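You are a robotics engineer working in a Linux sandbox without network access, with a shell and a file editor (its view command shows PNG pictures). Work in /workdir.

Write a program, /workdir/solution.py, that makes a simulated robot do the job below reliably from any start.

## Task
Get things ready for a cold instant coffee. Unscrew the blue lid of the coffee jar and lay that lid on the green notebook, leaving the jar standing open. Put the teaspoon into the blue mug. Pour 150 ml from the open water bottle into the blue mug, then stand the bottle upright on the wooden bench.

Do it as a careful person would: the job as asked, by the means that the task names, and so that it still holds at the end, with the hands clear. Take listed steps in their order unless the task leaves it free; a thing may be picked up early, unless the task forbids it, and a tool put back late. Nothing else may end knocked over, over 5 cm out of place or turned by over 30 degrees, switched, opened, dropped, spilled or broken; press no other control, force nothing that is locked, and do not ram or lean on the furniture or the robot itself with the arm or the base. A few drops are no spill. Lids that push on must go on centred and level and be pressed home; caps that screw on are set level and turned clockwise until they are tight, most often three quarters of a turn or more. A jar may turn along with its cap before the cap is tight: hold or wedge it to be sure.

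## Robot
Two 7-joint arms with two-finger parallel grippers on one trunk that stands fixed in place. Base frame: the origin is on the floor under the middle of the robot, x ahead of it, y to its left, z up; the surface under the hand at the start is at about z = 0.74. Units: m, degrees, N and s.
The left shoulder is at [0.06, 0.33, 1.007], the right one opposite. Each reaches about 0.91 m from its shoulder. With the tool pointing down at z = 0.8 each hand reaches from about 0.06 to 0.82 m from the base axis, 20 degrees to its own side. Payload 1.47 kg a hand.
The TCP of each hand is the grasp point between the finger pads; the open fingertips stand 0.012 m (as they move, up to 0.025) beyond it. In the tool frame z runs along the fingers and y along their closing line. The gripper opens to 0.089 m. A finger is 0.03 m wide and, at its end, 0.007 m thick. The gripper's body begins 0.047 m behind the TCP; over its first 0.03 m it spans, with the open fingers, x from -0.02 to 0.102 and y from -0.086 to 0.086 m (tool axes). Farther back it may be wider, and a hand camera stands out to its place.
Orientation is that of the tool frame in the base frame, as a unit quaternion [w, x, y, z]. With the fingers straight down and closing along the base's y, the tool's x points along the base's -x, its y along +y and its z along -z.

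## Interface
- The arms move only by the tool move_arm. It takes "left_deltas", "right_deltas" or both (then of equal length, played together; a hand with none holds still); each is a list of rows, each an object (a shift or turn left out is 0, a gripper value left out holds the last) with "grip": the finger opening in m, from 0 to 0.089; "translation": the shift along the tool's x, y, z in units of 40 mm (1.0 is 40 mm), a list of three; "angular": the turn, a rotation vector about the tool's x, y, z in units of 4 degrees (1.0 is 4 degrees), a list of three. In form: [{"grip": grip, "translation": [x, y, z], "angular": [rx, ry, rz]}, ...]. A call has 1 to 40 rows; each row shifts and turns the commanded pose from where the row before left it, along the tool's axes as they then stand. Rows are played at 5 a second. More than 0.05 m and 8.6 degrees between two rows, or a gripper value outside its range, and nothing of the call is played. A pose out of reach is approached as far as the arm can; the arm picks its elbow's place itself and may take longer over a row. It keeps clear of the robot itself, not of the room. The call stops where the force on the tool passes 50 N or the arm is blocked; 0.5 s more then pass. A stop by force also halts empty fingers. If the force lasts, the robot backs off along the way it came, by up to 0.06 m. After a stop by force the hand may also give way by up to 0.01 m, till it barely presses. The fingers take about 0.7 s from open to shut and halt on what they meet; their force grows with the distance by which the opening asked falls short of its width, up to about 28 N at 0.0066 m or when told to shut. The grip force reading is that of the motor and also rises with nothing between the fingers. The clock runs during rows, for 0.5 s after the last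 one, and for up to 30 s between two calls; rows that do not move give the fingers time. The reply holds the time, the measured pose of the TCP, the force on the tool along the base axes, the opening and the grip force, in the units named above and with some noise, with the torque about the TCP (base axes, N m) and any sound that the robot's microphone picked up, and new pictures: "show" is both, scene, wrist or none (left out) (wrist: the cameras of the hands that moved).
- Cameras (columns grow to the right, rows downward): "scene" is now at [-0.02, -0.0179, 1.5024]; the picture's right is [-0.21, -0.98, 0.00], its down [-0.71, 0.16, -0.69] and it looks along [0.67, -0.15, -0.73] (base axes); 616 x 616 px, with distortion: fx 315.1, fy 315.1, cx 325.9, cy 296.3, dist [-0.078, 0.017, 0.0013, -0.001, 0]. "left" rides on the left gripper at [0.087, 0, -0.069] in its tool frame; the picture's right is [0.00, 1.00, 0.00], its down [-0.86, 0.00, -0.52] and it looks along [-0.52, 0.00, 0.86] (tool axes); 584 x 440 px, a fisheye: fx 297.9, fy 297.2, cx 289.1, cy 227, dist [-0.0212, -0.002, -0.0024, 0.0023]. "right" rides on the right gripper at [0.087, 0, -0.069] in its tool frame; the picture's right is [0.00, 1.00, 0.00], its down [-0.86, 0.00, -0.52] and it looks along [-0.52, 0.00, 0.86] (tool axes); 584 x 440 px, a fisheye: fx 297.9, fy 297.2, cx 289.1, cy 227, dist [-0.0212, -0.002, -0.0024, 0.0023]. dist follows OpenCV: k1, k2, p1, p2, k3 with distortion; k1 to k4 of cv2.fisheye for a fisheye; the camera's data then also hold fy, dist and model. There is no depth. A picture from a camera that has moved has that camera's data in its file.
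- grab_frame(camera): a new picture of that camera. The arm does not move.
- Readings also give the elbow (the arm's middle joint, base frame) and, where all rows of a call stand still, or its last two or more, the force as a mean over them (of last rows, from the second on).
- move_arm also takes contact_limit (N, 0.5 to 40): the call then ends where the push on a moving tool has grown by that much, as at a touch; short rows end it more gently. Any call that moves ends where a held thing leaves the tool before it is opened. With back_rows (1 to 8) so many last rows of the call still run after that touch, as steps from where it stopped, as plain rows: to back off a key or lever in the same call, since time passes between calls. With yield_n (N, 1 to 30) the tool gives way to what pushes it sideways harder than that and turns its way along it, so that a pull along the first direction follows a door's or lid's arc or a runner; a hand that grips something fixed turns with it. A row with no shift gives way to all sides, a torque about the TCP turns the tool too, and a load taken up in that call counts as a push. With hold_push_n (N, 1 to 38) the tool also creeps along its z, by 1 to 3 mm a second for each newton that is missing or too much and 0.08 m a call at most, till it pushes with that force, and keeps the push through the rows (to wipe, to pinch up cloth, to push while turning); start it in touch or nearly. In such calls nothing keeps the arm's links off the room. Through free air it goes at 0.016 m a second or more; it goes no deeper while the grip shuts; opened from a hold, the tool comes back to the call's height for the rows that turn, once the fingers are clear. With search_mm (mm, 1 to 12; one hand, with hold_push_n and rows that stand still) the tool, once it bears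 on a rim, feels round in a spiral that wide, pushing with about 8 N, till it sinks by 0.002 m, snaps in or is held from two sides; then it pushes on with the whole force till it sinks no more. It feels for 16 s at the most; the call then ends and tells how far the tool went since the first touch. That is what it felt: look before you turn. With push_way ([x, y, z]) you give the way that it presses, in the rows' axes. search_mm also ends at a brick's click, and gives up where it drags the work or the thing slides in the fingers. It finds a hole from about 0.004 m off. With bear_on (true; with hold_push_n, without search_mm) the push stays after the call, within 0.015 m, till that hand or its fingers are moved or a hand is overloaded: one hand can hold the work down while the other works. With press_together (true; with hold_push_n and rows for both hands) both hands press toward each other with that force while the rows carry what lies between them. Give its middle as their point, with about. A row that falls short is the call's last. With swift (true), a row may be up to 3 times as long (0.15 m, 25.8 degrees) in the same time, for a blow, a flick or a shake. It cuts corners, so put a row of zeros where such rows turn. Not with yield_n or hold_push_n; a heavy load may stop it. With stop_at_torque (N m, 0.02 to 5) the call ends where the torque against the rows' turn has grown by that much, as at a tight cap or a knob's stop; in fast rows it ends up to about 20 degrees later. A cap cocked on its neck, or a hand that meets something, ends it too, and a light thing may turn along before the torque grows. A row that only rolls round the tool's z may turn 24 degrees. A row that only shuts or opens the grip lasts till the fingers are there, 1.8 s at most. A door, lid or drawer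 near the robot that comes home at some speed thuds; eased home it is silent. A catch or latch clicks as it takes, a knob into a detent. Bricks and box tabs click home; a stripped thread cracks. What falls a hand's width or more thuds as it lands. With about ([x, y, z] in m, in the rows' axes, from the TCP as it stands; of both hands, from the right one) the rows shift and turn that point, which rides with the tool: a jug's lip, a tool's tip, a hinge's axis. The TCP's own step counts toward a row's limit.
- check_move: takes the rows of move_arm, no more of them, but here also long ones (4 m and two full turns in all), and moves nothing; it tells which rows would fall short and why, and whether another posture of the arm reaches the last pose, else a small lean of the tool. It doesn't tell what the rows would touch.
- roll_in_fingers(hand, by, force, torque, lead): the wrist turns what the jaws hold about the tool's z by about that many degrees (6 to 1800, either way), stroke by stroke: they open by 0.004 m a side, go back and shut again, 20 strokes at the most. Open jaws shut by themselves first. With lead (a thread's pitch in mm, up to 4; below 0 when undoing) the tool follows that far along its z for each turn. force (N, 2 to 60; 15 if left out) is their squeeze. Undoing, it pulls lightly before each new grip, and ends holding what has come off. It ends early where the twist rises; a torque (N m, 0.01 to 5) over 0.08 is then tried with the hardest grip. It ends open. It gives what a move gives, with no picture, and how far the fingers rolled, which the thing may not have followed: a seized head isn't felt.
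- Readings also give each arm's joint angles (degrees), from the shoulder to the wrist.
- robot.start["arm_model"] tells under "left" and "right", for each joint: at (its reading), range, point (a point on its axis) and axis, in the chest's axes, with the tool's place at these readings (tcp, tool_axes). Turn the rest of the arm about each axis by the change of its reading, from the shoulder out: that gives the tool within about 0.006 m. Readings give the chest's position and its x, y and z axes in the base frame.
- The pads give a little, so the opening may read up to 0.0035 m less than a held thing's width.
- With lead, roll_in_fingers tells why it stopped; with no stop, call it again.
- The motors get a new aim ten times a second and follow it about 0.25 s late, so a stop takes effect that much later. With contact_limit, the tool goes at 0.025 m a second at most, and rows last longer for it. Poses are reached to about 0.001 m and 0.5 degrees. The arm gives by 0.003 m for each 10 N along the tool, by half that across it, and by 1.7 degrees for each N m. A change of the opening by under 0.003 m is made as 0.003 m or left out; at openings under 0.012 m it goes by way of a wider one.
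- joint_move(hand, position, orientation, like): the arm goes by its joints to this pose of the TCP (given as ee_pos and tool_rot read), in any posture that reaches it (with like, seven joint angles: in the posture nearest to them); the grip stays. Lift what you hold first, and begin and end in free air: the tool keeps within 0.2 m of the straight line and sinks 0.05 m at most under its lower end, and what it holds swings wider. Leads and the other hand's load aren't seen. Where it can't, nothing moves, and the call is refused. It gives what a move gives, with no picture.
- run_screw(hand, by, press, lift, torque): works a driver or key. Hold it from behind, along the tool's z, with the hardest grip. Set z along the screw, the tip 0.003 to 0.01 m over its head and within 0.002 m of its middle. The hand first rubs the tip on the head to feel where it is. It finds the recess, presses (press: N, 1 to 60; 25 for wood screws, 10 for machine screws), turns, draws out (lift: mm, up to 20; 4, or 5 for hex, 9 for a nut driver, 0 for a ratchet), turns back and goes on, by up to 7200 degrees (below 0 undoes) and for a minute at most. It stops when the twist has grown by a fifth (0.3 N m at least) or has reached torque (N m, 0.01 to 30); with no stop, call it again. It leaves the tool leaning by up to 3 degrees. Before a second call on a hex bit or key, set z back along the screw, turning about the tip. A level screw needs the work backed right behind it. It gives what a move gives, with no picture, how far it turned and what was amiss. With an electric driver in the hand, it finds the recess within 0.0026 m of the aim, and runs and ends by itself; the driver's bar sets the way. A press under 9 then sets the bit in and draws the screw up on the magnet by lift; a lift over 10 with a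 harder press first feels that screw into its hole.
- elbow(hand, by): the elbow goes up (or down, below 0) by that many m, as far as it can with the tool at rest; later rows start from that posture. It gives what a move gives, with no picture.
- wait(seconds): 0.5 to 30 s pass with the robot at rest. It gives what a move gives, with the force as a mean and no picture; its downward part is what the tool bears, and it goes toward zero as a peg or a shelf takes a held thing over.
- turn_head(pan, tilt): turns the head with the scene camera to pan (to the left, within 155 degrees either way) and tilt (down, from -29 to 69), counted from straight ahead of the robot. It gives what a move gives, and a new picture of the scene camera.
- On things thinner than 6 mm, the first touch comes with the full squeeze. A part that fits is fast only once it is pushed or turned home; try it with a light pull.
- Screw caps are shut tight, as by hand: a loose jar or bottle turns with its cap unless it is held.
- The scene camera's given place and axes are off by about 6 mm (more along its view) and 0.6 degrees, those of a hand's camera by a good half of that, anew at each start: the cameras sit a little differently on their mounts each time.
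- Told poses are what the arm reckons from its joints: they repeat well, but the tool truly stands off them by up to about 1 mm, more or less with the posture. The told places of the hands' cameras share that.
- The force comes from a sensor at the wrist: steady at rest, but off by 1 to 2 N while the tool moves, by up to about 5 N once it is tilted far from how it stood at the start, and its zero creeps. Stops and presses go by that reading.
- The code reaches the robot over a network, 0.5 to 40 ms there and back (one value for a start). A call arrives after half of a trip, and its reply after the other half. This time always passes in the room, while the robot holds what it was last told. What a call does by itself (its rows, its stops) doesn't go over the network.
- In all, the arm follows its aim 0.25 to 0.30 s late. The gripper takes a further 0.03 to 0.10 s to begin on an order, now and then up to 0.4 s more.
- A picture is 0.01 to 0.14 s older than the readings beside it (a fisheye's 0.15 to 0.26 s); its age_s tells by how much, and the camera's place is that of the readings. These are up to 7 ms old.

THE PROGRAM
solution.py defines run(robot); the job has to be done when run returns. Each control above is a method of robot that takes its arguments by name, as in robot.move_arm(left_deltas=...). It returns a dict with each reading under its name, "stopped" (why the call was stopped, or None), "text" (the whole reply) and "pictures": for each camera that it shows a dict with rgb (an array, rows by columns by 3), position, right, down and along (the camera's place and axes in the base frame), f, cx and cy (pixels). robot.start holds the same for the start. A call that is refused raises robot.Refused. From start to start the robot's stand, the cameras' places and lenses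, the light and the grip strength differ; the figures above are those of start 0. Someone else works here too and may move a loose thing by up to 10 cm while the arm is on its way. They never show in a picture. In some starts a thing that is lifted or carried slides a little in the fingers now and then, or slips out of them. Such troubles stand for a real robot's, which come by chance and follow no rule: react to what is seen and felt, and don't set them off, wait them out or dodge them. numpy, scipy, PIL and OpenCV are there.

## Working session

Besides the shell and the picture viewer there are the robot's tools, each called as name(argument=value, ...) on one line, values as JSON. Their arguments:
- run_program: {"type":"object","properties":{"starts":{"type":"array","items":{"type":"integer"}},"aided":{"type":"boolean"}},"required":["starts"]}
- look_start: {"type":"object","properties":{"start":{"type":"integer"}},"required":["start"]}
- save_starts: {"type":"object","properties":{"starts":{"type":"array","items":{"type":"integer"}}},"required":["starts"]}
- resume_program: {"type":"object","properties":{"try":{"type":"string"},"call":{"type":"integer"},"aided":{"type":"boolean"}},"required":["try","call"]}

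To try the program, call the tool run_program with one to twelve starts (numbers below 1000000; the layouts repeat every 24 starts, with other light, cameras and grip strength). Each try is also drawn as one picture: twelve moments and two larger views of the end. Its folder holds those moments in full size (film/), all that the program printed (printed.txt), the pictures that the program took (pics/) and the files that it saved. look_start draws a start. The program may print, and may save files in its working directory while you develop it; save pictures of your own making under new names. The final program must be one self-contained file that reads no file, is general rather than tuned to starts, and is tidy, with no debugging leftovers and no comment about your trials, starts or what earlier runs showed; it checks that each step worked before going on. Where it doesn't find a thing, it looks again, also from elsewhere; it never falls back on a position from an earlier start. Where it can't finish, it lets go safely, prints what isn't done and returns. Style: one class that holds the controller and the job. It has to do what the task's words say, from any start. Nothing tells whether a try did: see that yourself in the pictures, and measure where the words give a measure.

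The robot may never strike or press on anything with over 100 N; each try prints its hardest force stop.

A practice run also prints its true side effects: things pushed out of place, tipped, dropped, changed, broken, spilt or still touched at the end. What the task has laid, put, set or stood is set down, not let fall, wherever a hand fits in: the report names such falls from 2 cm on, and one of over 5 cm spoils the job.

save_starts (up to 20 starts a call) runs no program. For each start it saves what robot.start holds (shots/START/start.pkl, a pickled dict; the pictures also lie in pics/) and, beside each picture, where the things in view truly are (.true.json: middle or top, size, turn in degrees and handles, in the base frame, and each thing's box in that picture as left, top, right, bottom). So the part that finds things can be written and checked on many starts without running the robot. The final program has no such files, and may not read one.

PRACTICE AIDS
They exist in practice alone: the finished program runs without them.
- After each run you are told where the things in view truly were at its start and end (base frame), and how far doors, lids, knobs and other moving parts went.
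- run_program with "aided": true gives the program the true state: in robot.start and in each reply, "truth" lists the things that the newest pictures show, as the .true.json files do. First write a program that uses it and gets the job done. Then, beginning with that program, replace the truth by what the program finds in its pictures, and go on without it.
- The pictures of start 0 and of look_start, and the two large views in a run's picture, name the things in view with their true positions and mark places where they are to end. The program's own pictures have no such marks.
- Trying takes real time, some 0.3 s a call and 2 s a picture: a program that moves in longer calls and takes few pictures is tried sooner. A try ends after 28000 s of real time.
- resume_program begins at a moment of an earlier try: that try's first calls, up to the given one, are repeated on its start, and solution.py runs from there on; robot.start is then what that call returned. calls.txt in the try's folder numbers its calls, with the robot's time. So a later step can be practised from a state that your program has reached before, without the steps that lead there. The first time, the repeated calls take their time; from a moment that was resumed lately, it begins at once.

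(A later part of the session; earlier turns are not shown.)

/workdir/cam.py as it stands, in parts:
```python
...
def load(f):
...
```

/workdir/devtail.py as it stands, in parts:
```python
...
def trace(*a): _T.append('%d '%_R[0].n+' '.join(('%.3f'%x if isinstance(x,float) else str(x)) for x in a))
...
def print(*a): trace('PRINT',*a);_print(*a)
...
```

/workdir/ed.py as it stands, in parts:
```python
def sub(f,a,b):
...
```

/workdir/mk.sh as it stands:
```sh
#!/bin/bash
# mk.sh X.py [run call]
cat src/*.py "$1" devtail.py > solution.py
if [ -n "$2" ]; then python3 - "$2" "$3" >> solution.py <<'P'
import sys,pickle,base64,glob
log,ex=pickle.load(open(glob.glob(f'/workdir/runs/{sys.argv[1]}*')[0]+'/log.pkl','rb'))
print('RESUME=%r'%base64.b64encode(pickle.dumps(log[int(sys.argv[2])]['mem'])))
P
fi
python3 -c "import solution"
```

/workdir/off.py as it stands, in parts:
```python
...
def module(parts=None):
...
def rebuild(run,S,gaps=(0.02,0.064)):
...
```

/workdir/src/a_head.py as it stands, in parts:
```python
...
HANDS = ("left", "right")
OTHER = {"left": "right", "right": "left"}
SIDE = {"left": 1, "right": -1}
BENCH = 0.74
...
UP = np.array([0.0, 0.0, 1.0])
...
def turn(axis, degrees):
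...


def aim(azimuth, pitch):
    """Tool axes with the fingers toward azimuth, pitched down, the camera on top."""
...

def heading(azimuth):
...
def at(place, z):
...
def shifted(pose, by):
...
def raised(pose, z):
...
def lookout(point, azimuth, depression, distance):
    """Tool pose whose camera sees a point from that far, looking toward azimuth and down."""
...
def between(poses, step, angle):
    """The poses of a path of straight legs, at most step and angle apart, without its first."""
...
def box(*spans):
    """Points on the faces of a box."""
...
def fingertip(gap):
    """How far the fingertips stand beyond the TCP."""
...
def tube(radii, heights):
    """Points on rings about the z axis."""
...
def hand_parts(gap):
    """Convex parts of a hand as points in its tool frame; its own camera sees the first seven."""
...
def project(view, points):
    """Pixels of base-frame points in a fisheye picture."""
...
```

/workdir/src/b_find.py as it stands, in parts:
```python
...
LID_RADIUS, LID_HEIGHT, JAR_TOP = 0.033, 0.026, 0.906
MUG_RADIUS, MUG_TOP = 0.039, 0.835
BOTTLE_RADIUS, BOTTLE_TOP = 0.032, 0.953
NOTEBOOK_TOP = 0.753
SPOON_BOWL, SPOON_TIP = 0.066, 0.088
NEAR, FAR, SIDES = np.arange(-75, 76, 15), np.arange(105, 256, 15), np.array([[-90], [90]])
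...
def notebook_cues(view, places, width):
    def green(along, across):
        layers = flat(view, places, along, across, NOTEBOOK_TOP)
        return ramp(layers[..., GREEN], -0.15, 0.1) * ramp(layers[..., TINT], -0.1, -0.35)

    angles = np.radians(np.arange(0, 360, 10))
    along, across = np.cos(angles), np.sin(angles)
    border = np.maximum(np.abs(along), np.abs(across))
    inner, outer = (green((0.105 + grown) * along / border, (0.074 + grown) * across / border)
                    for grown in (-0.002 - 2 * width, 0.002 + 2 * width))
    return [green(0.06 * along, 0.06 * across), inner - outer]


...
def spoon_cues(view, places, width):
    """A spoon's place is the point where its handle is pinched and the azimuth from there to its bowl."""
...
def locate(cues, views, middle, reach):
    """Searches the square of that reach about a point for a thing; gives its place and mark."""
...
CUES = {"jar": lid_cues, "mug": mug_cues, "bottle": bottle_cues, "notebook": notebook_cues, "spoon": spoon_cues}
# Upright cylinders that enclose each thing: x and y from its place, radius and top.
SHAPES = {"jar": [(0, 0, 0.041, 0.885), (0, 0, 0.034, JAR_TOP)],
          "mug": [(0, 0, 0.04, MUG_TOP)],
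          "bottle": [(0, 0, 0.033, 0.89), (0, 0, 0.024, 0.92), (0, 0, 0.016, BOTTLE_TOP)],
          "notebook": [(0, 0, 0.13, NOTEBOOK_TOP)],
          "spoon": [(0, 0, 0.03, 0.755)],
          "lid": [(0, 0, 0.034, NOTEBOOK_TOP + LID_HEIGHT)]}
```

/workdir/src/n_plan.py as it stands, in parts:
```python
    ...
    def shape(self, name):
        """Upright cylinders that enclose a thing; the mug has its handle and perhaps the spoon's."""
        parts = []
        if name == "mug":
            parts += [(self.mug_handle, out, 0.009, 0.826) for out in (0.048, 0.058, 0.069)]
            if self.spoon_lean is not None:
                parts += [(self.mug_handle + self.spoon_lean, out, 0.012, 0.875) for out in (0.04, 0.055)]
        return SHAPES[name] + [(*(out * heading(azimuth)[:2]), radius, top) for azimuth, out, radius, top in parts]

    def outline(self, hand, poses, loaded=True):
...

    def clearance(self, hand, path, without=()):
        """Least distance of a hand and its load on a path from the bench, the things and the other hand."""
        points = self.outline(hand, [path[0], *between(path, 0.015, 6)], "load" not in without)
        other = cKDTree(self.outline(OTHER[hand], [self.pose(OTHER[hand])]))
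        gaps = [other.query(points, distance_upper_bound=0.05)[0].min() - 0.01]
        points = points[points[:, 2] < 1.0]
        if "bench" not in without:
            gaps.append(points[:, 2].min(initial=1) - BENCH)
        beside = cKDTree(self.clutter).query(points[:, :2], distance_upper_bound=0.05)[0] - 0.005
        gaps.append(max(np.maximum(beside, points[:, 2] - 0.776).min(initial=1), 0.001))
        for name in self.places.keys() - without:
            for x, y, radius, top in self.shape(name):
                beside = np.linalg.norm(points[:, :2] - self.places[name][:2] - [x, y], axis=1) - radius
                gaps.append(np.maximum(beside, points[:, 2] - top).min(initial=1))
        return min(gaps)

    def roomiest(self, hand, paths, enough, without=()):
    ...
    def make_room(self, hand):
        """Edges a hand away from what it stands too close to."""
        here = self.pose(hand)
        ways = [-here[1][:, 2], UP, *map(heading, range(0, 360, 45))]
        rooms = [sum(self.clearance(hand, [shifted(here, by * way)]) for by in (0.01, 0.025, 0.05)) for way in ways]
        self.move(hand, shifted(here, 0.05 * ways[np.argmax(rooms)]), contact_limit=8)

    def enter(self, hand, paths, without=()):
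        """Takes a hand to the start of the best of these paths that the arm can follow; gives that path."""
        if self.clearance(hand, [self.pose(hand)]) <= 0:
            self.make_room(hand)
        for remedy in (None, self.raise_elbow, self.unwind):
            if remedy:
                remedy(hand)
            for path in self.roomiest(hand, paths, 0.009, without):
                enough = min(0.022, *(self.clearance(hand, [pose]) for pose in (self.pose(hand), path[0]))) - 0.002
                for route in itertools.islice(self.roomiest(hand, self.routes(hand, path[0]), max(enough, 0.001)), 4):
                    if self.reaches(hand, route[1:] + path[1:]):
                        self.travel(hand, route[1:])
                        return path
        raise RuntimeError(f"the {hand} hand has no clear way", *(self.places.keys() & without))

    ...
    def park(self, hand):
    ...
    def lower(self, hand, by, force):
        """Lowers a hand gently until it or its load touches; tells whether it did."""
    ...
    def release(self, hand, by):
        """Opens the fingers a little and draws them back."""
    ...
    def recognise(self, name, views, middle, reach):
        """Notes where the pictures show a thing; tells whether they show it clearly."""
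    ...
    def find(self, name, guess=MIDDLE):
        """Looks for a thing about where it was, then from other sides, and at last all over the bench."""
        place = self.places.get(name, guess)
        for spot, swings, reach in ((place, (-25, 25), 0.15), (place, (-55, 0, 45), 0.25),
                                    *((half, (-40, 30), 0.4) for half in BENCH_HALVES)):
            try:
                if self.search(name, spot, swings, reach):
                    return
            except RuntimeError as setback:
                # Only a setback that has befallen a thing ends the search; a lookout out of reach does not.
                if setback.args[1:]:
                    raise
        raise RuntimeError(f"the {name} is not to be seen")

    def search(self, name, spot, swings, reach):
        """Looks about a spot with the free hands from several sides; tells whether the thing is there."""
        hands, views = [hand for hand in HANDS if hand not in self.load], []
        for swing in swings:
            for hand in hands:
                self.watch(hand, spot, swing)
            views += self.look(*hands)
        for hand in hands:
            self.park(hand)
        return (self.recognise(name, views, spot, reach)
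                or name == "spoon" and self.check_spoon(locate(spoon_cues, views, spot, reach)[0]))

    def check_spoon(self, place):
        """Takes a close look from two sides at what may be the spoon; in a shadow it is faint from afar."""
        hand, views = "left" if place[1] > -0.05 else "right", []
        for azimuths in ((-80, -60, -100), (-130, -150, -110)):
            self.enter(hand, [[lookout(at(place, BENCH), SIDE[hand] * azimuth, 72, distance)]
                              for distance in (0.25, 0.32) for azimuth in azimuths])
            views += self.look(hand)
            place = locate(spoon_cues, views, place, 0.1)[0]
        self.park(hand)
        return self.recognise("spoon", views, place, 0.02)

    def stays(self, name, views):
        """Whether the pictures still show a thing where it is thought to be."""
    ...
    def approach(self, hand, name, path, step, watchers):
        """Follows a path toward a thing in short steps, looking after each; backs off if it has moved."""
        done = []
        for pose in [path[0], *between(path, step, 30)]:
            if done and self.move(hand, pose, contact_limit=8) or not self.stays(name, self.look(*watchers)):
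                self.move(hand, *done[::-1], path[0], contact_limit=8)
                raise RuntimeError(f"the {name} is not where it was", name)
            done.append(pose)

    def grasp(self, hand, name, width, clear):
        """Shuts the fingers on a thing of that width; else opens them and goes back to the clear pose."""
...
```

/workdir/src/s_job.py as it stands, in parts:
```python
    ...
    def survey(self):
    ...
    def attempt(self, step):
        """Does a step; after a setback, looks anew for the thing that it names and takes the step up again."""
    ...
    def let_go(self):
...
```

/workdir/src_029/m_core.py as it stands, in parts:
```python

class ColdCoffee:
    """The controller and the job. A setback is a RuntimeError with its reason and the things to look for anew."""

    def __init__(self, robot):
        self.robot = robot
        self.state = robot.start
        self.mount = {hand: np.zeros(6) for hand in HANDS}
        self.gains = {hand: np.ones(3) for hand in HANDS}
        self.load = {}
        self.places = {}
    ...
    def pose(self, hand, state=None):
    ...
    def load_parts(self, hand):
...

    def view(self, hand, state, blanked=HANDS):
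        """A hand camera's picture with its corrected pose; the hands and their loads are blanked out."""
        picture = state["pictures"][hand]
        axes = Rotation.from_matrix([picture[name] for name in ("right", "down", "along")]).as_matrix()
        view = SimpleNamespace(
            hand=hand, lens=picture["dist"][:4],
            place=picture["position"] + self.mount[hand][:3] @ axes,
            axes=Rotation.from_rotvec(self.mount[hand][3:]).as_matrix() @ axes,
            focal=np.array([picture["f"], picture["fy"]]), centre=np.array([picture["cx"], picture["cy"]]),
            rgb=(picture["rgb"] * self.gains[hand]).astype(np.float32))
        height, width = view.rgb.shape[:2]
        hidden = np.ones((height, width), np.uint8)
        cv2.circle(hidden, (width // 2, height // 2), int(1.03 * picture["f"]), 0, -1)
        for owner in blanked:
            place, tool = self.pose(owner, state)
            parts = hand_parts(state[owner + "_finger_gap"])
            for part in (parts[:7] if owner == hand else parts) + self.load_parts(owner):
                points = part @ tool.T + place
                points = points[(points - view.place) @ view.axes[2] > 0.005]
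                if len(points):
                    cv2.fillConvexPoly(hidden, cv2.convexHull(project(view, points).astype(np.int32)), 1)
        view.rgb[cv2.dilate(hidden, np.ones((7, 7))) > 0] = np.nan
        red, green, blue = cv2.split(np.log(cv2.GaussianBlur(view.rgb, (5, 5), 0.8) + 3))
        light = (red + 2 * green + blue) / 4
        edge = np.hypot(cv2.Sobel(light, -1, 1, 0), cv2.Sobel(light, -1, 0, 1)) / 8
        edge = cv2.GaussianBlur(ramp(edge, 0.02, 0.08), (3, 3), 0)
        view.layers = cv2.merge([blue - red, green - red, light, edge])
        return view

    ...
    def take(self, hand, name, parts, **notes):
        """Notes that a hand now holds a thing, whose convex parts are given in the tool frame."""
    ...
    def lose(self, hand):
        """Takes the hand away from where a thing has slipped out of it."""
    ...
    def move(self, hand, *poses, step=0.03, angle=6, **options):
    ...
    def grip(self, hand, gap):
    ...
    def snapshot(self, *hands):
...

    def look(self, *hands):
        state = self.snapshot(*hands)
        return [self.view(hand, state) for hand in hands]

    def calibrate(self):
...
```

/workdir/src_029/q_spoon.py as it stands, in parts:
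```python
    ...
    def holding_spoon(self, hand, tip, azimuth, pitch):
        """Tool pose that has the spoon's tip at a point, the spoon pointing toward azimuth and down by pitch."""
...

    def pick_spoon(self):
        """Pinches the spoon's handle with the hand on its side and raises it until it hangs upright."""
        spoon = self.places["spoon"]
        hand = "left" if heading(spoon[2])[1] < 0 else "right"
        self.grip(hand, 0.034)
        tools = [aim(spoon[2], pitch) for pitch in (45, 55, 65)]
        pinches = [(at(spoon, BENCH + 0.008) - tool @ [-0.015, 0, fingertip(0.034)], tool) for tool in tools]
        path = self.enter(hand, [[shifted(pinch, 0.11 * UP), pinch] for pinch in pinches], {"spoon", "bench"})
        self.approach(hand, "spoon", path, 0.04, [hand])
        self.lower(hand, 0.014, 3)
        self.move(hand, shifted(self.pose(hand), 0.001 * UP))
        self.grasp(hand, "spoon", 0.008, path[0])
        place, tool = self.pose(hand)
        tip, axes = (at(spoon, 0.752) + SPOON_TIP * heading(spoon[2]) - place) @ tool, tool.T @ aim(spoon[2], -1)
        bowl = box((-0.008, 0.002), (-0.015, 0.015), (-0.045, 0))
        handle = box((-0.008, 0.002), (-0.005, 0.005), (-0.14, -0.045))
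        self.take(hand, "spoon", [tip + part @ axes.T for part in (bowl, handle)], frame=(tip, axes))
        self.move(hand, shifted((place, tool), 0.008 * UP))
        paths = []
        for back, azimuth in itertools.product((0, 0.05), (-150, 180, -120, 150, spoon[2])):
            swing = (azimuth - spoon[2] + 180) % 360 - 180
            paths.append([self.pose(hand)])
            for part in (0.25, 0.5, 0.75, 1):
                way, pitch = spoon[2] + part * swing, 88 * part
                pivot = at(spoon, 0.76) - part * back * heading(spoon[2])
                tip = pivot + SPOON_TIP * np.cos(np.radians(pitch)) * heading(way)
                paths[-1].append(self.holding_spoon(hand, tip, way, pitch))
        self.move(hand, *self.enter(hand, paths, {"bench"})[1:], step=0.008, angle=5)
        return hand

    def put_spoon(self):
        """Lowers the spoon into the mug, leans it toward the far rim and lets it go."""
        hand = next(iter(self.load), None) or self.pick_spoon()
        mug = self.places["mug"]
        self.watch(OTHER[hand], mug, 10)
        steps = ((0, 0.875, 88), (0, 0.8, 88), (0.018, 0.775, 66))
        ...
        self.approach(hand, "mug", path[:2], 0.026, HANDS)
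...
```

View /workdir/v/a.png

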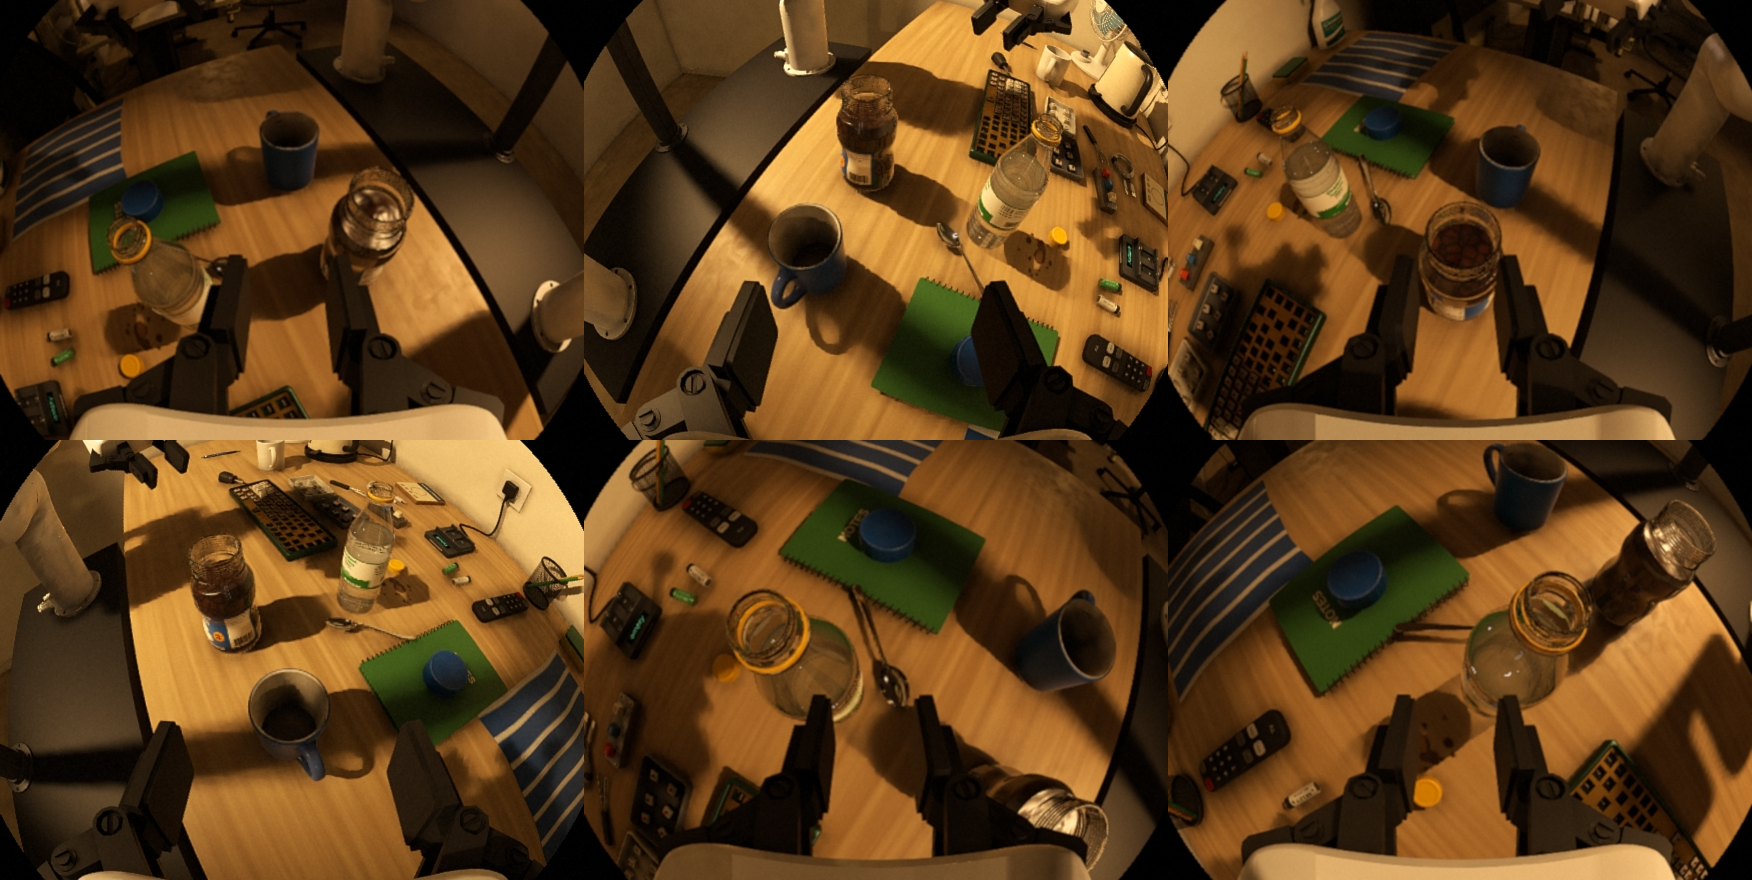

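```bash
cd /workdir; cat > k30.py <<'E'
from off import *
S=module()
c,sts=rebuild('runs/036_start7217',S)
by={s['n']:s for s in sts}
for s in sts[10:]: s['left_finger_gap']=0.034; s['right_finger_gap']=0.081
V=lambda *ns:[c.view(h,by[n]) for n in ns for h in by[n]['pictures']]
true=np.array([0.524+0.0,-0.016,141.])
for name,views in dict(a=V(127,133),r=[v for v in V(127,133) if v.hand=='right'],l=[v for v in V(127,133) if v.hand=='left'],c1=V(144),c2=V(153),c=V(144,153),b=V(163,168,182)).items():
    p,m=S.locate(S.spoon_cues,views,np.array([0.5,0.0,-90.]),0.2)
    q,n=S.locate(S.spoon_cues,views,np.array([0.535,-0.025,141.]),0.02)
    kinds=[np.hstack(k) for k in zip(*(S.spoon_cues(v,q[None],0.002) for v in views))]
    print(name,p,round(m,2),'| near truth',q,round(n,2),[round(float(np.nanmean(k)),2) for k in kinds])
E
python3 k30.py; grep -h "spoon has slipped" runs/*/printed.txt | wc -l; grep -l "spoon has slipped" runs/*/printed.txt; grep -h "Trying again" runs/0{2,3}*/printed.txt | sort | uniq -c
```

```text
a [  0.5387  -0.0266 141.1079] 0.32 | near truth [  0.5386  -0.0265 141.0516] 0.32 [0.3, 0.62, 0.22]
r [  0.5408  -0.0262 144.7763] 0.45 | near truth [  0.5407  -0.0258 145.1155] 0.45 [0.39, 0.57, 0.48]
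l [  0.4293   0.025  -12.1148] 0.41 | near truth [  0.4291   0.0253 -12.1213] 0.41 [0.46, 0.43, 0.38]
c1 [  0.5309  -0.0177 144.5565] 0.64 | near truth [  0.5308  -0.0178 144.5239] 0.64 [0.6, 0.79, 0.6]
c2 [ 0.3353  0.1145 -2.169 ] 0.35 | near truth [ 0.4383 -0.0063  9.7003] 0.2 [0.12, 0.4, 0.2]
c [ 0.3094  0.1175 -2.7445] 0.33 | near truth [  0.5524  -0.0316 141.0688] 0.22 [0.13, 0.44, 0.23]
b [  0.5382  -0.0259 140.7491] 0.36 | near truth [  0.5379  -0.0256 141.4204] 0.36 [0.34, 0.56, 0.29]
14
runs/018_start0/printed.txt
runs/018_start1/printed.txt
runs/024_start10/printed.txt
runs/026_start19/printed.txt
runs/026_start43/printed.txt
runs/027_start42/printed.txt
runs/029_start60/printed.txt
runs/029_start65/printed.txt
runs/029_start69/printed.txt
runs/032_start2400/printed.txt
runs/036_start7217/printed.txt
      2 Trying again: the bottle does not sit well in the fingers.
      2 Trying again: the bottle has slipped out of the fingers.
      5 Trying again: the bottle is not where it was.
     11 Trying again: the left hand has no clear way.
      4 Trying again: the lid has slipped out of the fingers.
      1 Trying again: the lid is not where it was.
      7 Trying again: the right hand has no clear way.
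     12 Trying again: the spoon has slipped out of the fingers.
      7 Trying again: the spoon is not to be seen.
     12 Trying again: the spoon is not where it was.
```

```bash
cd /workdir; cat > k31.py <<'E'
import pickle,glob,os,numpy as np
np.set_printoptions(precision=3,suppress=True,linewidth=180)
for d in sorted(glob.glob('runs/*')):
    if not os.path.exists(d+'/printed.txt') or 'spoon has slipped' not in open(d+'/printed.txt').read(): continue
    print('==',d,open(d+'/printed.txt').read().replace('Trying again: ','').replace('\n',' | ')[:260])
    if not os.path.exists(d+'/log.pkl'): continue
    try: log,ex=pickle.load(open(d+'/log.pkl','rb'))
    except Exception as e: print(e); continue
    held=None
    for i,s in enumerate(log):
        m=s.get('mem',{}); L=m.get('load',{})
        h=[k for k,v in L.items() if getattr(v,'name',None)=='spoon']
        if h and not held: held=(h[0],s['time']); print('  pick at',np.array(s[h[0]+'_ee_pos']),'spoon',L[h[0]].place,'t',s['time'])
        if not h and held:
            print('  end of hold',held[0],np.array(s[held[0]+'_ee_pos']),'after %.1f s'%(s['time']-held[1]),str(s['stopped'])[:50],s[held[0]+'_finger_gap'],s.get('heard')); held=None
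E
python3 k31.py
```

```text
== runs/018_start0 recognise jar [ 0.3396 -0.0314] 0.7 | recognise mug [ 0.3493 -0.2009] 0.85 | recognise bottle [ 0.5416 -0.0501] 0.84 | recognise notebook [ 0.5774 -0.2458] 0.79 | recognise spoon [  0.3313   0.1707 -90.1364] 0.71 | survey done 12 | stays spoon 0.76 0.87 [  -7.
Ran out of input
== runs/018_start1 recognise jar [0.3398 0.07  ] 0.87 | recognise mug [ 0.3515 -0.1016] 0.7 | recognise bottle [0.5409 0.0505] 0.88 | recognise notebook [ 0.5809 -0.1391] 0.78 | recognise spoon [  0.33     0.2685 -89.2684] 0.59 | survey done 12 | stays spoon 0.84 0.86 [    5.   
Ran out of input
== runs/024_start10 the spoon is not where it was. | the spoon has slipped out of the fingers. | the left hand has no clear way. | the left hand has no clear way. | the left hand has no clear way. | the left hand has no clear way. | the left hand has no clear way. | Giving up: th
  pick at [0.257 0.225 0.769] spoon [  0.256   0.218 -93.162] t 266.4
  end of hold left [0.24  0.21  0.934] after 16.9 s stopped in row 3 (left hand): the held thing left  0.0 thud
  pick at [0.389 0.268 0.769] spoon [   0.382    0.267 -171.199] t 344.4
  end of hold left [ 0.355 -0.102  0.848] after 48.4 s stopped in row 16 (left hand): the force on the to 0.0076 None
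== runs/026_start19 the spoon is not where it was. | the spoon has slipped out of the fingers. | the spoon has slipped out of the fingers. | Done; the mug holds about 155 ml. | 
  pick at [0.331 0.228 0.769] spoon [  0.331   0.221 -89.697] t 256.1
  end of hold left [0.329 0.216 0.831] after 4.0 s stopped in row 11 (left hand): the held thing left 0.0 None
  pick at [0.343 0.246 0.769] spoon [   0.34     0.24  -107.929] t 325.3
  end of hold left [0.336 0.234 0.837] after 4.8 s stopped in row 11 (left hand): the held thing left 0.0 None
  pick at [0.359 0.268 0.769] spoon [   0.356    0.263 -121.709] t 401.1
  end of hold left [ 0.353 -0.147  0.842] after 50.4 s stopped in row 20 (left hand): the force on the to 0.0071 None
== runs/026_start43 the lid has slipped out of the fingers. | the spoon is not where it was. | the spoon has slipped out of the fingers. | Done; the mug holds about 153 ml. | 
  pick at [0.282 0.224 0.77 ] spoon [  0.282   0.218 -90.853] t 343.2
  end of hold left [0.267 0.206 0.855] after 8.2 s stopped in row 22 (left hand): the held thing left 0.0 None
  pick at [0.323 0.286 0.77 ] spoon [   0.319    0.282 -126.804] t 417.6
  end of hold left [ 0.353 -0.149  0.845] after 50.5 s stopped in row 18 (left hand): the force on the to 0.0072 None
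== runs/027_start42 the spoon has slipped out of the fingers. | Done; the mug holds about 150 ml. | 
  pick at [0.329 0.224 0.769] spoon [  0.329   0.218 -89.816] t 214.2
  end of hold left [0.312 0.209 0.912] after 14.3 s stopped in row 3 (left hand): the held thing left  0.0 None
  pick at [0.418 0.281 0.77 ] spoon [   0.421    0.282 -153.894] t 299.6
  end of hold left [ 0.347 -0.151  0.83 ] after 52.9 s stopped in row 23 (left hand): the force on the to 0.0067 None
== runs/029_start60 the spoon has slipped out of the fingers. | Done; the mug holds about 152 ml. | 
== runs/029_start65 the spoon has slipped out of the fingers. | Done; the mug holds about 148 ml. | 
== runs/029_start69 the spoon has slipped out of the fingers. | the spoon is not where it was. | the spoon has slipped out of the fingers. | Done; the mug holds about 154 ml. | 
== runs/032_start2400 the spoon has slipped out of the fingers. | the spoon has slipped out of the fingers. | Done; the mug holds about 149 ml. | 
== runs/036_start7217 the spoon has slipped out of the fingers. | the left hand has no clear way. | the left hand has no clear way. | the left hand has no clear way. | the left hand has no clear way. | the left hand has no clear way. | the left hand has no clear way. | Giving up: t
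```

```bash
cd /workdir; cp -r src src_036; cat ed.py fin.sh; cat src/c_water.py | sed -n 1,45p; python3 - <<'E'
import json
d=json.load(open('shots/0/pics/000_left.true.json'))
L=d if isinstance(d,list) else d.get('things',d)
for t in L:
    if t['name'] in('teaspoon','notebook','work bench'): print(t)
E
```

```text
def sub(f,a,b):
    s=open('/workdir/src/'+f).read();assert s.count(a)==1,(f,a,s.count(a));open('/workdir/src/'+f,'w').write(s.replace(a,b))
#!/bin/bash
cd /workdir; cat src/*.py > solution.py; printf '\n\ndef run(robot):\n    ColdCoffee(robot).run()\n' >> solution.py; python3 -c "import solution"

# ---------------------------------------------------------------- water
# Outer radius of the bottle by the height of the standing bottle.
BOTTLE_WALL = np.array([[0.74, 0.032], [0.872, 0.032], [0.88, 0.03], [0.89, 0.027], [0.9, 0.0235], [0.91, 0.02],
                        [0.92, 0.016], [0.93, 0.0128], [BOTTLE_TOP, 0.012]]).T
BOTTLE_GRASP, HIGHEST_GRASP, BOTTLE_HOLD, BOTTLE_LIFT = 0.85, 0.866, aim(90, 4), 0.024
LIP = np.array([0.011, 0, BOTTLE_TOP])
MUG_FLOOR, MUG_ML_PER_M = 0.75, 3630
LEVELS = np.arange(0.754, 0.828, 0.0005)
# Too much cannot be taken back: a pour aims a little short, and none follows once the amount is nearly right.
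WANTED_ML, AIMED_ML, ENOUGH_ML = 150, 148, 144
# The bottle pours until its water has sunk to the lip, so each further degree lets out a limited amount.
# Nothing runs out at the resting tilt, and even a full bottle gives less than is wanted at the first one.
RESTING_TILT, FIRST_TILT, LAST_TILT = 60, 79, 95
USUAL_ML_PER_DEGREE, MOST_ML_PER_DEGREE = 20, 28


def bottle_radius(z):
    return np.interp(z, *BOTTLE_WALL)


def bottle_parts(grasp):
    """Body, shoulder and neck of a bottle held at that height, as points in the tool frame."""
    z = np.arange(BENCH, BOTTLE_TOP + 0.001, 0.0106)
    return [(tube(bottle_radius(part), part) - grasp * UP) @ BOTTLE_HOLD for part in (z[:14], z[13:19], z[18:])]


def bottle_grasp(view, pose):
    """At what height a hand holds the bottle, going by the orange ring on its neck, or None."""
    grasps = BOTTLE_GRASP + np.arange(-0.008, 0.04, 0.0005)
    ring = 0.0155 * np.array([heading(azimuth) for azimuth in range(-150, -29, 10)]) - grasps[:, None, None] * UP
    below, on, above = (sample(view, pose[0] + (ring + z * UP) @ BOTTLE_HOLD @ pose[1].T)[..., TINT]
                        for z in (0.9335, 0.9385, 0.9435))
    marks = np.nan_to_num(np.tanh((np.minimum(below, above) - on) / 0.4)).mean(1)
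    return np.average(grasps, weights=ramp(marks / marks.max(), 0.7, 1)) if marks.max() > 0.35 else None


def pouring_pose(mug, azimuth, tilt, grasp):
    """Tool pose that tips the bottle toward azimuth, as low as it can be beside or over the mug."""
    back = 0.008 + 0.08 * ramp(tilt, 66, 20)
    axes = turn("z", azimuth) @ turn("y", tilt)
    z = np.arange(BENCH, BOTTLE_TOP, 0.002)
    ahead, _, up = turn("y", tilt) @ (np.stack([bottle_radius(z), 0 * z, z], 1) - LIP).T
    floor = np.interp(back - ahead, [0.047, 0.062], [MUG_TOP + 0.011, BENCH + BOTTLE_LIFT])
    lip = at(mug, max((floor - up).max(), MUG_TOP + 0.021)) - back * heading(azimuth)
{'name': 'teaspoon', 'centre': [0.33, 0.15, 0.747], 'size': [0.14, 0.029, 0.014], 'yaw': -90.0, 'tilt': 0, 'foot_top_z': [0.74, 0.754], 'handles': [[0.33, 0.169, 0.747]], 'box': [255, 88, 363, 112]}
{'name': 'work bench', 'top': [0.735, 0.17, 0.74], 'size': [1.54, 0.59], 'yaw': -90.0, 'box': [-30, 78, 609, 317]}
{'name': 'notebook', 'centre': [0.58, -0.23, 0.747], 'size': [0.155, 0.21, 0.013], 'yaw': -90.0, 'tilt': 0, 'foot_top_z': [0.74, 0.754], 'box': [58, 198, 145, 296]}
```

```bash
cd /workdir; cat > e8.py <<'E'
from ed import sub
# --- exception
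sub('a_head.py','''class ColdCoffee:
''','''class NoWay(RuntimeError):
    """None of the paths offered to a hand is both clear and within its reach."""


class ColdCoffee:
''')
# --- views
sub('m_core.py' if 'def view(' in open('src/m_core.py').read() else 'a_head.py','''    def view(self, hand, state, blanked=HANDS):
        """A hand camera's picture with its corrected pose; the hands and their loads are blanked out."""''',
'''    def view(self, hand, state, blanked=HANDS, things=()):
        """A hand camera's picture with its corrected pose; the hands, their loads and these things are blanked out."""''')
sub('m_core.py','''        for owner in blanked:
            place, tool = self.pose(owner, state)
            parts = hand_parts(state[owner + "_finger_gap"])
            for part in (parts[:7] if owner == hand else parts) + self.load_parts(owner):
                points = part @ tool.T + place
                points = points[(points - view.place) @ view.axes[2] > 0.005]
                if len(points):
                    cv2.fillConvexPoly(hidden, cv2.convexHull(project(view, points).astype(np.int32)), 1)
''','''        solids = [tube(radius, np.linspace(BENCH, top, 4)) + at(self.places[name], 0)
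                  for name in self.places.keys() & things for radius, top in SHAPES[name]]
        for owner in blanked:
            place, tool = self.pose(owner, state)
            parts = hand_parts(state[owner + "_finger_gap"])
            parts = (parts[:7] if owner == hand else parts) + self.load_parts(owner)
            solids += [part @ tool.T + place for part in parts]
        for points in solids:
            points = points[(points - view.place) @ view.axes[2] > 0.005]
            if len(points):
                cv2.fillConvexPoly(hidden, cv2.convexHull(project(view, points).astype(np.int32)), 1)
''')
sub('m_core.py','''    def look(self, *hands):
        state = self.snapshot(*hands)
        return [self.view(hand, state) for hand in hands]
''','''    def look(self, *hands, seeking=None):
        """New pictures of these hands; the spoon may lie partly hidden behind the tall things."""
        state = self.snapshot(*hands)
        return [self.view(hand, state, things=("jar", "mug", "bottle") * (seeking == "spoon")) for hand in hands]
''')
sub('b_find.py','''# Upright cylinders that enclose each thing: x and y from its place, radius and top.
SHAPES = {"jar": [(0, 0, 0.041, 0.885), (0, 0, 0.034, JAR_TOP)],
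          "mug": [(0, 0, 0.04, MUG_TOP)],
          "bottle": [(0, 0, 0.033, 0.89), (0, 0, 0.024, 0.92), (0, 0, 0.016, BOTTLE_TOP)],
          "notebook": [(0, 0, 0.13, NOTEBOOK_TOP)],
          "spoon": [(0, 0, 0.03, 0.755)],
          "lid": [(0, 0, 0.034, NOTEBOOK_TOP + LID_HEIGHT)]}
''','''# Radius and top of upright cylinders that enclose each thing; the notebook's is a margin round its cover.
SHAPES = {"jar": [(0.041, 0.885), (0.034, JAR_TOP)],
          "mug": [(0.04, MUG_TOP)],
          "bottle": [(0.033, 0.89), (0.024, 0.92), (0.016, BOTTLE_TOP)],
          "notebook": [(0.008, NOTEBOOK_TOP)],
          "spoon": [(0.03, 0.755)],
          "lid": [(0.034, NOTEBOOK_TOP + LID_HEIGHT)]}
''')
sub('b_find.py','''NOTEBOOK_TOP = 0.753
''','''NOTEBOOK_TOP, NOTEBOOK_HALF = 0.753, np.array([0.105, 0.074])
''')
sub('b_find.py','''    angles = np.radians(np.arange(0, 360, 10))
    along, across = np.cos(angles), np.sin(angles)
    border = np.maximum(np.abs(along), np.abs(across))
    inner, outer = (green((0.105 + grown) * along / border, (0.074 + grown) * across / border)
                    for grown in (-0.002 - 2 * width, 0.002 + 2 * width))
    return [green(0.06 * along, 0.06 * across), inner - outer]
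''','''    angles = np.radians(np.arange(0, 360, 10))
    circle = np.array([np.cos(angles), np.sin(angles)])
    inner, outer = (green(*(NOTEBOOK_HALF[:, None] + grown) * circle / np.abs(circle).max(0))
                    for grown in (-0.002 - 2 * width, 0.002 + 2 * width))
    return [green(*0.06 * circle), inner - outer]
''')
# --- planning
sub('n_plan.py','''        """Upright cylinders that enclose a thing; the mug has its handle and perhaps the spoon's."""
        parts = []
''','''        """Offset, radius and top of the cylinders round a thing; the mug has its handle and perhaps the spoon's."""
        parts = [(0, 0, *cylinder) for cylinder in SHAPES[name]]
''')
sub('n_plan.py','''        return SHAPES[name] + [(*(out * heading(azimuth)[:2]), radius, top) for azimuth, out, radius, top in parts]
''','''        return [(out * heading(azimuth)[:2], radius, top) for azimuth, out, radius, top in parts]
''')
sub('n_plan.py','''    def clearance(self, hand, path, without=()):
        """Least distance of a hand and its load on a path from the bench, the things and the other hand."""
        points = self.outline(hand, [path[0], *between(path, 0.015, 6)], "load" not in without)
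        other = cKDTree(self.outline(OTHER[hand], [self.pose(OTHER[hand])]))
        gaps = [other.query(points, distance_upper_bound=0.05)[0].min() - 0.01]
        points = points[points[:, 2] < 1.0]
        if "bench" not in without:
            gaps.append(points[:, 2].min(initial=1) - BENCH)
        beside = cKDTree(self.clutter).query(points[:, :2], distance_upper_bound=0.05)[0] - 0.005
        gaps.append(max(np.maximum(beside, points[:, 2] - 0.776).min(initial=1), 0.001))
        for name in self.places.keys() - without:
            for x, y, radius, top in self.shape(name):
                beside = np.linalg.norm(points[:, :2] - self.places[name][:2] - [x, y], axis=1) - radius
                gaps.append(np.maximum(beside, points[:, 2] - top).min(initial=1))
        return min(gaps)
''','''    def room(self, points, without=()):
        """Least distance of points from the bench and the things on it."""
        points = points[points[:, 2] < 1.0]
        beside = cKDTree(self.clutter).query(points[:, :2], distance_upper_bound=0.05)[0] - 0.005
        gaps = [max(np.maximum(beside, points[:, 2] - 0.776).min(initial=1), 0.001)]
        if "bench" not in without:
            gaps.append(points[:, 2].min(initial=1) - BENCH)
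        for name in self.places.keys() - without:
            offsets = points[:, :2] - self.places[name][:2]
            if name == "notebook":
                offsets = np.maximum(np.abs(offsets @ turn("z", self.places[name][2])[:2, :2]) - NOTEBOOK_HALF, 0)
            for middle, radius, top in self.shape(name):
                beside = np.linalg.norm(offsets - middle, axis=1) - radius
                gaps.append(np.maximum(beside, points[:, 2] - top).min(initial=1))
        return min(gaps)

    def clearance(self, hand, path, without=()):
        """Least distance of a hand and its load on a path from the bench, the things and the other hand."""
        points = self.outline(hand, [path[0], *between(path, 0.015, 6)], "load" not in without)
        other = cKDTree(self.outline(OTHER[hand], [self.pose(OTHER[hand])]))
        return min(other.query(points, distance_upper_bound=0.05)[0].min() - 0.01, self.room(points, without))
''')
sub('n_plan.py','''        """Edges a hand away from what it stands too close to."""
        here = self.pose(hand)
''','''        """Edges a hand away if it stands too close to something."""
        here = self.pose(hand)
        if self.clearance(hand, [here]) > 0:
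            return
''')
sub('n_plan.py','''        if self.clearance(hand, [self.pose(hand)]) <= 0:
            self.make_room(hand)
        for remedy''','''        self.make_room(hand)
        for remedy''')
sub('n_plan.py','''raise RuntimeError(f"the {hand} hand has no clear way"''','''raise NoWay(f"the {hand} hand has no clear way"''')
sub('n_plan.py','''            try:
                if self.search(name, spot, swings, reach):
                    return
            except RuntimeError as setback:
                # Only a setback that has befallen a thing ends the search; a lookout out of reach does not.
                if setback.args[1:]:
                    raise
''','''            with suppress(NoWay):
                if self.search(name, spot, swings, reach):
                    return
''')
sub('n_plan.py','''            views += self.look(*hands)
        for hand in hands:''','''            views += self.look(*hands, seeking=name)
        for hand in hands:''')
sub('n_plan.py','''        hand, views = "left" if place[1] > -0.05 else "right", []
        for azimuths in ((-80, -60, -100), (-130, -150, -110)):
            self.enter(hand, [[lookout(at(place, BENCH), SIDE[hand] * azimuth, 72, distance)]
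                              for distance in (0.25, 0.32) for azimuth in azimuths])
            views += self.look(hand)
            place = locate(spoon_cues, views, place, 0.1)[0]
        self.park(hand)
        return self.recognise("spoon", views, place, 0.02)
''','''        for hand in HANDS if guess[1] > -0.05 else HANDS[::-1]:
            place, views = guess, []
            for azimuths in ((-80, -60, -100), (-130, -150, -110)):
                self.enter(hand, [[lookout(at(place, BENCH), SIDE[hand] * azimuth, 72, distance)]
                                  for distance in (0.25, 0.32) for azimuth in azimuths])
                views += self.look(hand, seeking="spoon")
                place = locate(spoon_cues, views, place, 0.1)[0]
            self.park(hand)
            if self.recognise("spoon", views, place, 0.02):
                return True
        return False
''')
sub('n_plan.py','def check_spoon(self, place):','def check_spoon(self, guess):')
sub('n_plan.py','''            if done and self.move(hand, pose, contact_limit=8) or not self.stays(name, self.look(*watchers)):
''','''            if (done and self.move(hand, pose, contact_limit=8)
                    or not self.stays(name, self.look(*watchers, seeking=name))):
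''')
s=open('src/q_spoon.py').read()
a=s.index('    def pick_spoon(self):');b=s.index('        paths = []\n')
s=s[:a]+'''    def pinch_spoon(self, grips, firm):
        """Pinches the spoon's handle by one of these grips, if it can be with the hand on that side, and lifts it."""
        spoon = self.places["spoon"]
        paths = [[shifted(pinch, 0.11 * UP), pinch] for pinch in (pinching_pose(spoon, *grip) for grip in grips)]
        for hand in HANDS if heading(spoon[2])[1] < 0 else HANDS[::-1]:
            self.grip(hand, PINCH_GAP)
            with suppress(NoWay):
                path = self.enter(hand, paths, {"spoon", "bench"})
                break
        else:
            raise NoWay("no hand has a clear way to the spoon", "spoon")
        if firm:
            self.approach(hand, "spoon", path, 0.04, [hand])
        else:
            self.move(hand, path[1], contact_limit=3)
        self.lower(hand, 0.014, 3)
        self.move(hand, shifted(self.pose(hand), 0.001 * UP))
        self.grasp(hand, "spoon", 0.008, path[0])
        place, tool = self.pose(hand)
        tip, axes = (spoon_tip(spoon) - place) @ tool, tool.T @ aim(spoon[2], -1)
        self.take(hand, "spoon", [tip + part @ axes.T for part in SPOON_PARTS], frame=(tip, axes), firm=firm)
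        self.move(hand, shifted((place, tool), 0.008 * UP))
        self.make_room(hand)
        return hand

    def lay_spoon_out(self, hand):
        """Lays the spoon down on the nearest spot where there is room for the usual grip."""
        spoon = self.load[hand].place
        spots = np.array(list(itertools.product(np.arange(0.3, 0.51, 0.04), np.arange(-0.4, 0.41, 0.04),
                                                (-150, -120, -90, -60, 60, 90, 120, 150))))
        efforts = np.linalg.norm(spots[:, :2] - spoon[:2], axis=1)
        efforts += 0.001 * np.abs((spots[:, 2] - spoon[2] + 180) % 360 - 180)
        spots = [spots[index] for index in np.argsort(efforts) if efforts[index] > 0.04]
        paths = {}
        for spot in spots:
            needed = [self.outline(hand, [pinching_pose(spot, *USUAL_GRIPS[0])], False),
                      spoon_tip(spot) + np.vstack(SPOON_PARTS) @ aim(spot[2], 0).T]
            if len(paths) < 40 and self.room(np.vstack(needed), {"bench"}) > 0.025:
                paths[tuple(spot)] = [self.holding_spoon(hand, spoon_tip(spot) + up * UP, spot[2], -1)
                                      for up in (0.02, 0.005)]
        path = self.enter(hand, list(paths.values()), {"bench"})
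        self.lower(hand, 0.045, 3)
        self.places["spoon"] = np.array(next(spot for spot in paths if paths[spot] is path))
        self.release(hand, 0.02)
        self.park(hand)
        self.find("spoon")

    def pick_spoon(self):
        """Pinches the spoon's handle and raises it until it hangs upright; from a tight place it is fetched first."""
        try:
            hand = self.pinch_spoon(USUAL_GRIPS, True)
        except NoWay:
            self.lay_spoon_out(self.pinch_spoon(TIGHT_GRIPS, False))
            hand = self.pinch_spoon(USUAL_GRIPS, True)
        spoon = self.load[hand].place
'''+s[b:]
open('src/q_spoon.py','w').write(s)
sub('q_spoon.py','''        self.move(hand, *self.enter(hand, paths, {"bench"})[1:], step=0.008, angle=5)
''','''        paths.append([self.pose(hand), raised(self.pose(hand), 0.95)])
        self.move(hand, *self.enter(hand, paths, {"bench"})[1:], step=0.008, angle=5)
''')
sub('q_spoon.py','''        hand = next(iter(self.load), None) or self.pick_spoon()
''','''        for hand in [hand for hand, load in self.load.items() if not load.firm]:
            self.lay_spoon_out(hand)
        hand = next(iter(self.load), None) or self.pick_spoon()
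''')
open('src/c_spoon.py','w').write('''

# ---------------------------------------------------------------- ways to hold the spoon
# Its bowl and handle as points in the axes of a tool that points along it and is at its tip.
SPOON_PARTS = [box((-0.008, 0.002), (-0.015, 0.015), (-0.045, 0)),
               box((-0.008, 0.002), (-0.005, 0.005), (-0.14, -0.045))]
PINCH_GAP = 0.034
# A grip is a shift toward the bowl, a turn away from the spoon's azimuth and the fingers' pitch.
# Only the usual ones let the spoon hang upright in the mug; the others serve to fetch it from a tight place.
USUAL_GRIPS = list(itertools.product([0], [0], (45, 55, 65)))
TIGHT_GRIPS = list(itertools.product((0, 0.02, -0.025), (0, 180), (90, 70, 50, 35)))


def spoon_tip(spoon):
    return at(spoon, 0.752) + SPOON_TIP * heading(spoon[2])


def pinching_pose(spoon, shift, swing, pitch):
    """Tool pose with the lowest corners of the fingers on either side of the handle, a little over the bench."""
    tool = aim(spoon[2] + swing, pitch)
    return at(spoon, BENCH + 0.008) + shift * heading(spoon[2]) - tool @ [-0.015, 0, fingertip(PINCH_GAP)], tool
''')
E
python3 e8.py && grep -n "^class\|^def \|^[A-Z_, ]* = " src/m_core.py | head; ./fin.sh; tail -c 300 src/a_head.py; head -c 300 src/m_core.py
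```

```text
ints = lifted(grid(np.arange(0.23, 0.7, 0.01), np.arange(-0.35, 0.45, 0.01)), BENCH)
    pixels = np.concatenate([sample(view, points, view.rgb).reshape(-1, 3) for view in views])
    pixels = pixels[pixels.max(1) < 250]
    return WOOD / np.median(pixels[pixels[:, 1] > np.median(pixels[:, 1])], 0)


class ColdCoffee:
    """The controller and the job. A setback is a RuntimeError with its reason and the things to look for anew."""

    def __init__(self, robot):
        self.robot = robot
        self.state = robot.start
        self.mount = {hand: np.zeros(6) for hand in HANDS}
        self.gTraceback (most recent call last):
  File "/workdir/e8.py", line 3, in <module>
    sub('a_head.py','''class ColdCoffee:
    ~~~^^^^^^^^^^^^^^^^^^^^^^^^^^^^^^^^^
    ''','''class NoWay(RuntimeError):
    ^^^^^^^^^^^^^^^^^^^^^^^^^^^^^^^^^
    ...<3 lines>...
    class ColdCoffee:
    ^^^^^^^^^^^^^^^^^
    ''')
    ^^^^
  File "/workdir/ed.py", line 2, in sub
    s=open('/workdir/src/'+f).read();assert s.count(a)==1,(f,a,s.count(a));open('/workdir/src/'+f,'w').write(s.replace(a,b))
                                            ^^^^^^^^^^^^^
AssertionError: ('a_head.py', 'class ColdCoffee:\n', 0)
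```

```bash
cd /workdir; sed -i "3s/a_head.py/m_core.py/" e8.py; python3 e8.py && ./fin.sh; awk 'length>120{print FILENAME": "FNR}' src/*.py
cat > x12.py <<'E'

class Dev(ColdCoffee):
    """drops the spoon on purpose at chosen parts of the carry, to practise the recovery"""
    def truth(s,tag):
        st=s.snapshot(*[h for h in HANDS])
        for t in st.get('truth',[]):
            if t['name']=='teaspoon': trace('TRUTH',tag,t.get('centre'),t.get('yaw'),t.get('tilt'),t.get('foot_top_z'),t.get('handles'))
    def travel(s,hand,route):
        if hand in s.load and s.load[hand].firm and s.drops and np.linalg.norm(route[-1][0][:2]-s.places['mug'][:2])<0.08:
            poses=list(between([s.pose(hand),*route],0.01,3)); f=s.drops.pop(0)
            ColdCoffee.travel(s,hand,poses[:max(1,int(f*len(poses)))])
            trace('DROP',f,hand,s.pose(hand)[0])
            s.state=s.robot.move_arm(**{hand+'_deltas':[{'grip':0.016},{},{},{},{},{}]})
            s.lose(hand)
        ColdCoffee.travel(s,hand,route)
    def pinch_spoon(s,grips,firm):
        s.truth('before pinch'); trace('PINCH',firm,s.places['spoon'])
        h=ColdCoffee.pinch_spoon(s,grips,firm); trace('PINCHED',h,s.load[h].gap,s.load[h].rest[1][:,2]); return h
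    def go(s):
        import random
        global TRIES
        TRIES=12
        rnd=random.Random(int(1e4*abs(s.state['right_ee_pos'][0]+s.state['left_ee_pos'][1])))
        s.drops=[rnd.uniform(0.25,0.95) for _ in range(3)]
        s.survey()
        try: s.attempt(s.put_spoon); print('spoon in, lean',s.spoon_lean+s.mug_handle)
        except RuntimeError as e: print('FAILED',e.args,'drops left',len(s.drops))
        s.truth('end')
        s.let_go()
E
./mk.sh x12.py
```

```text
(no output)
```

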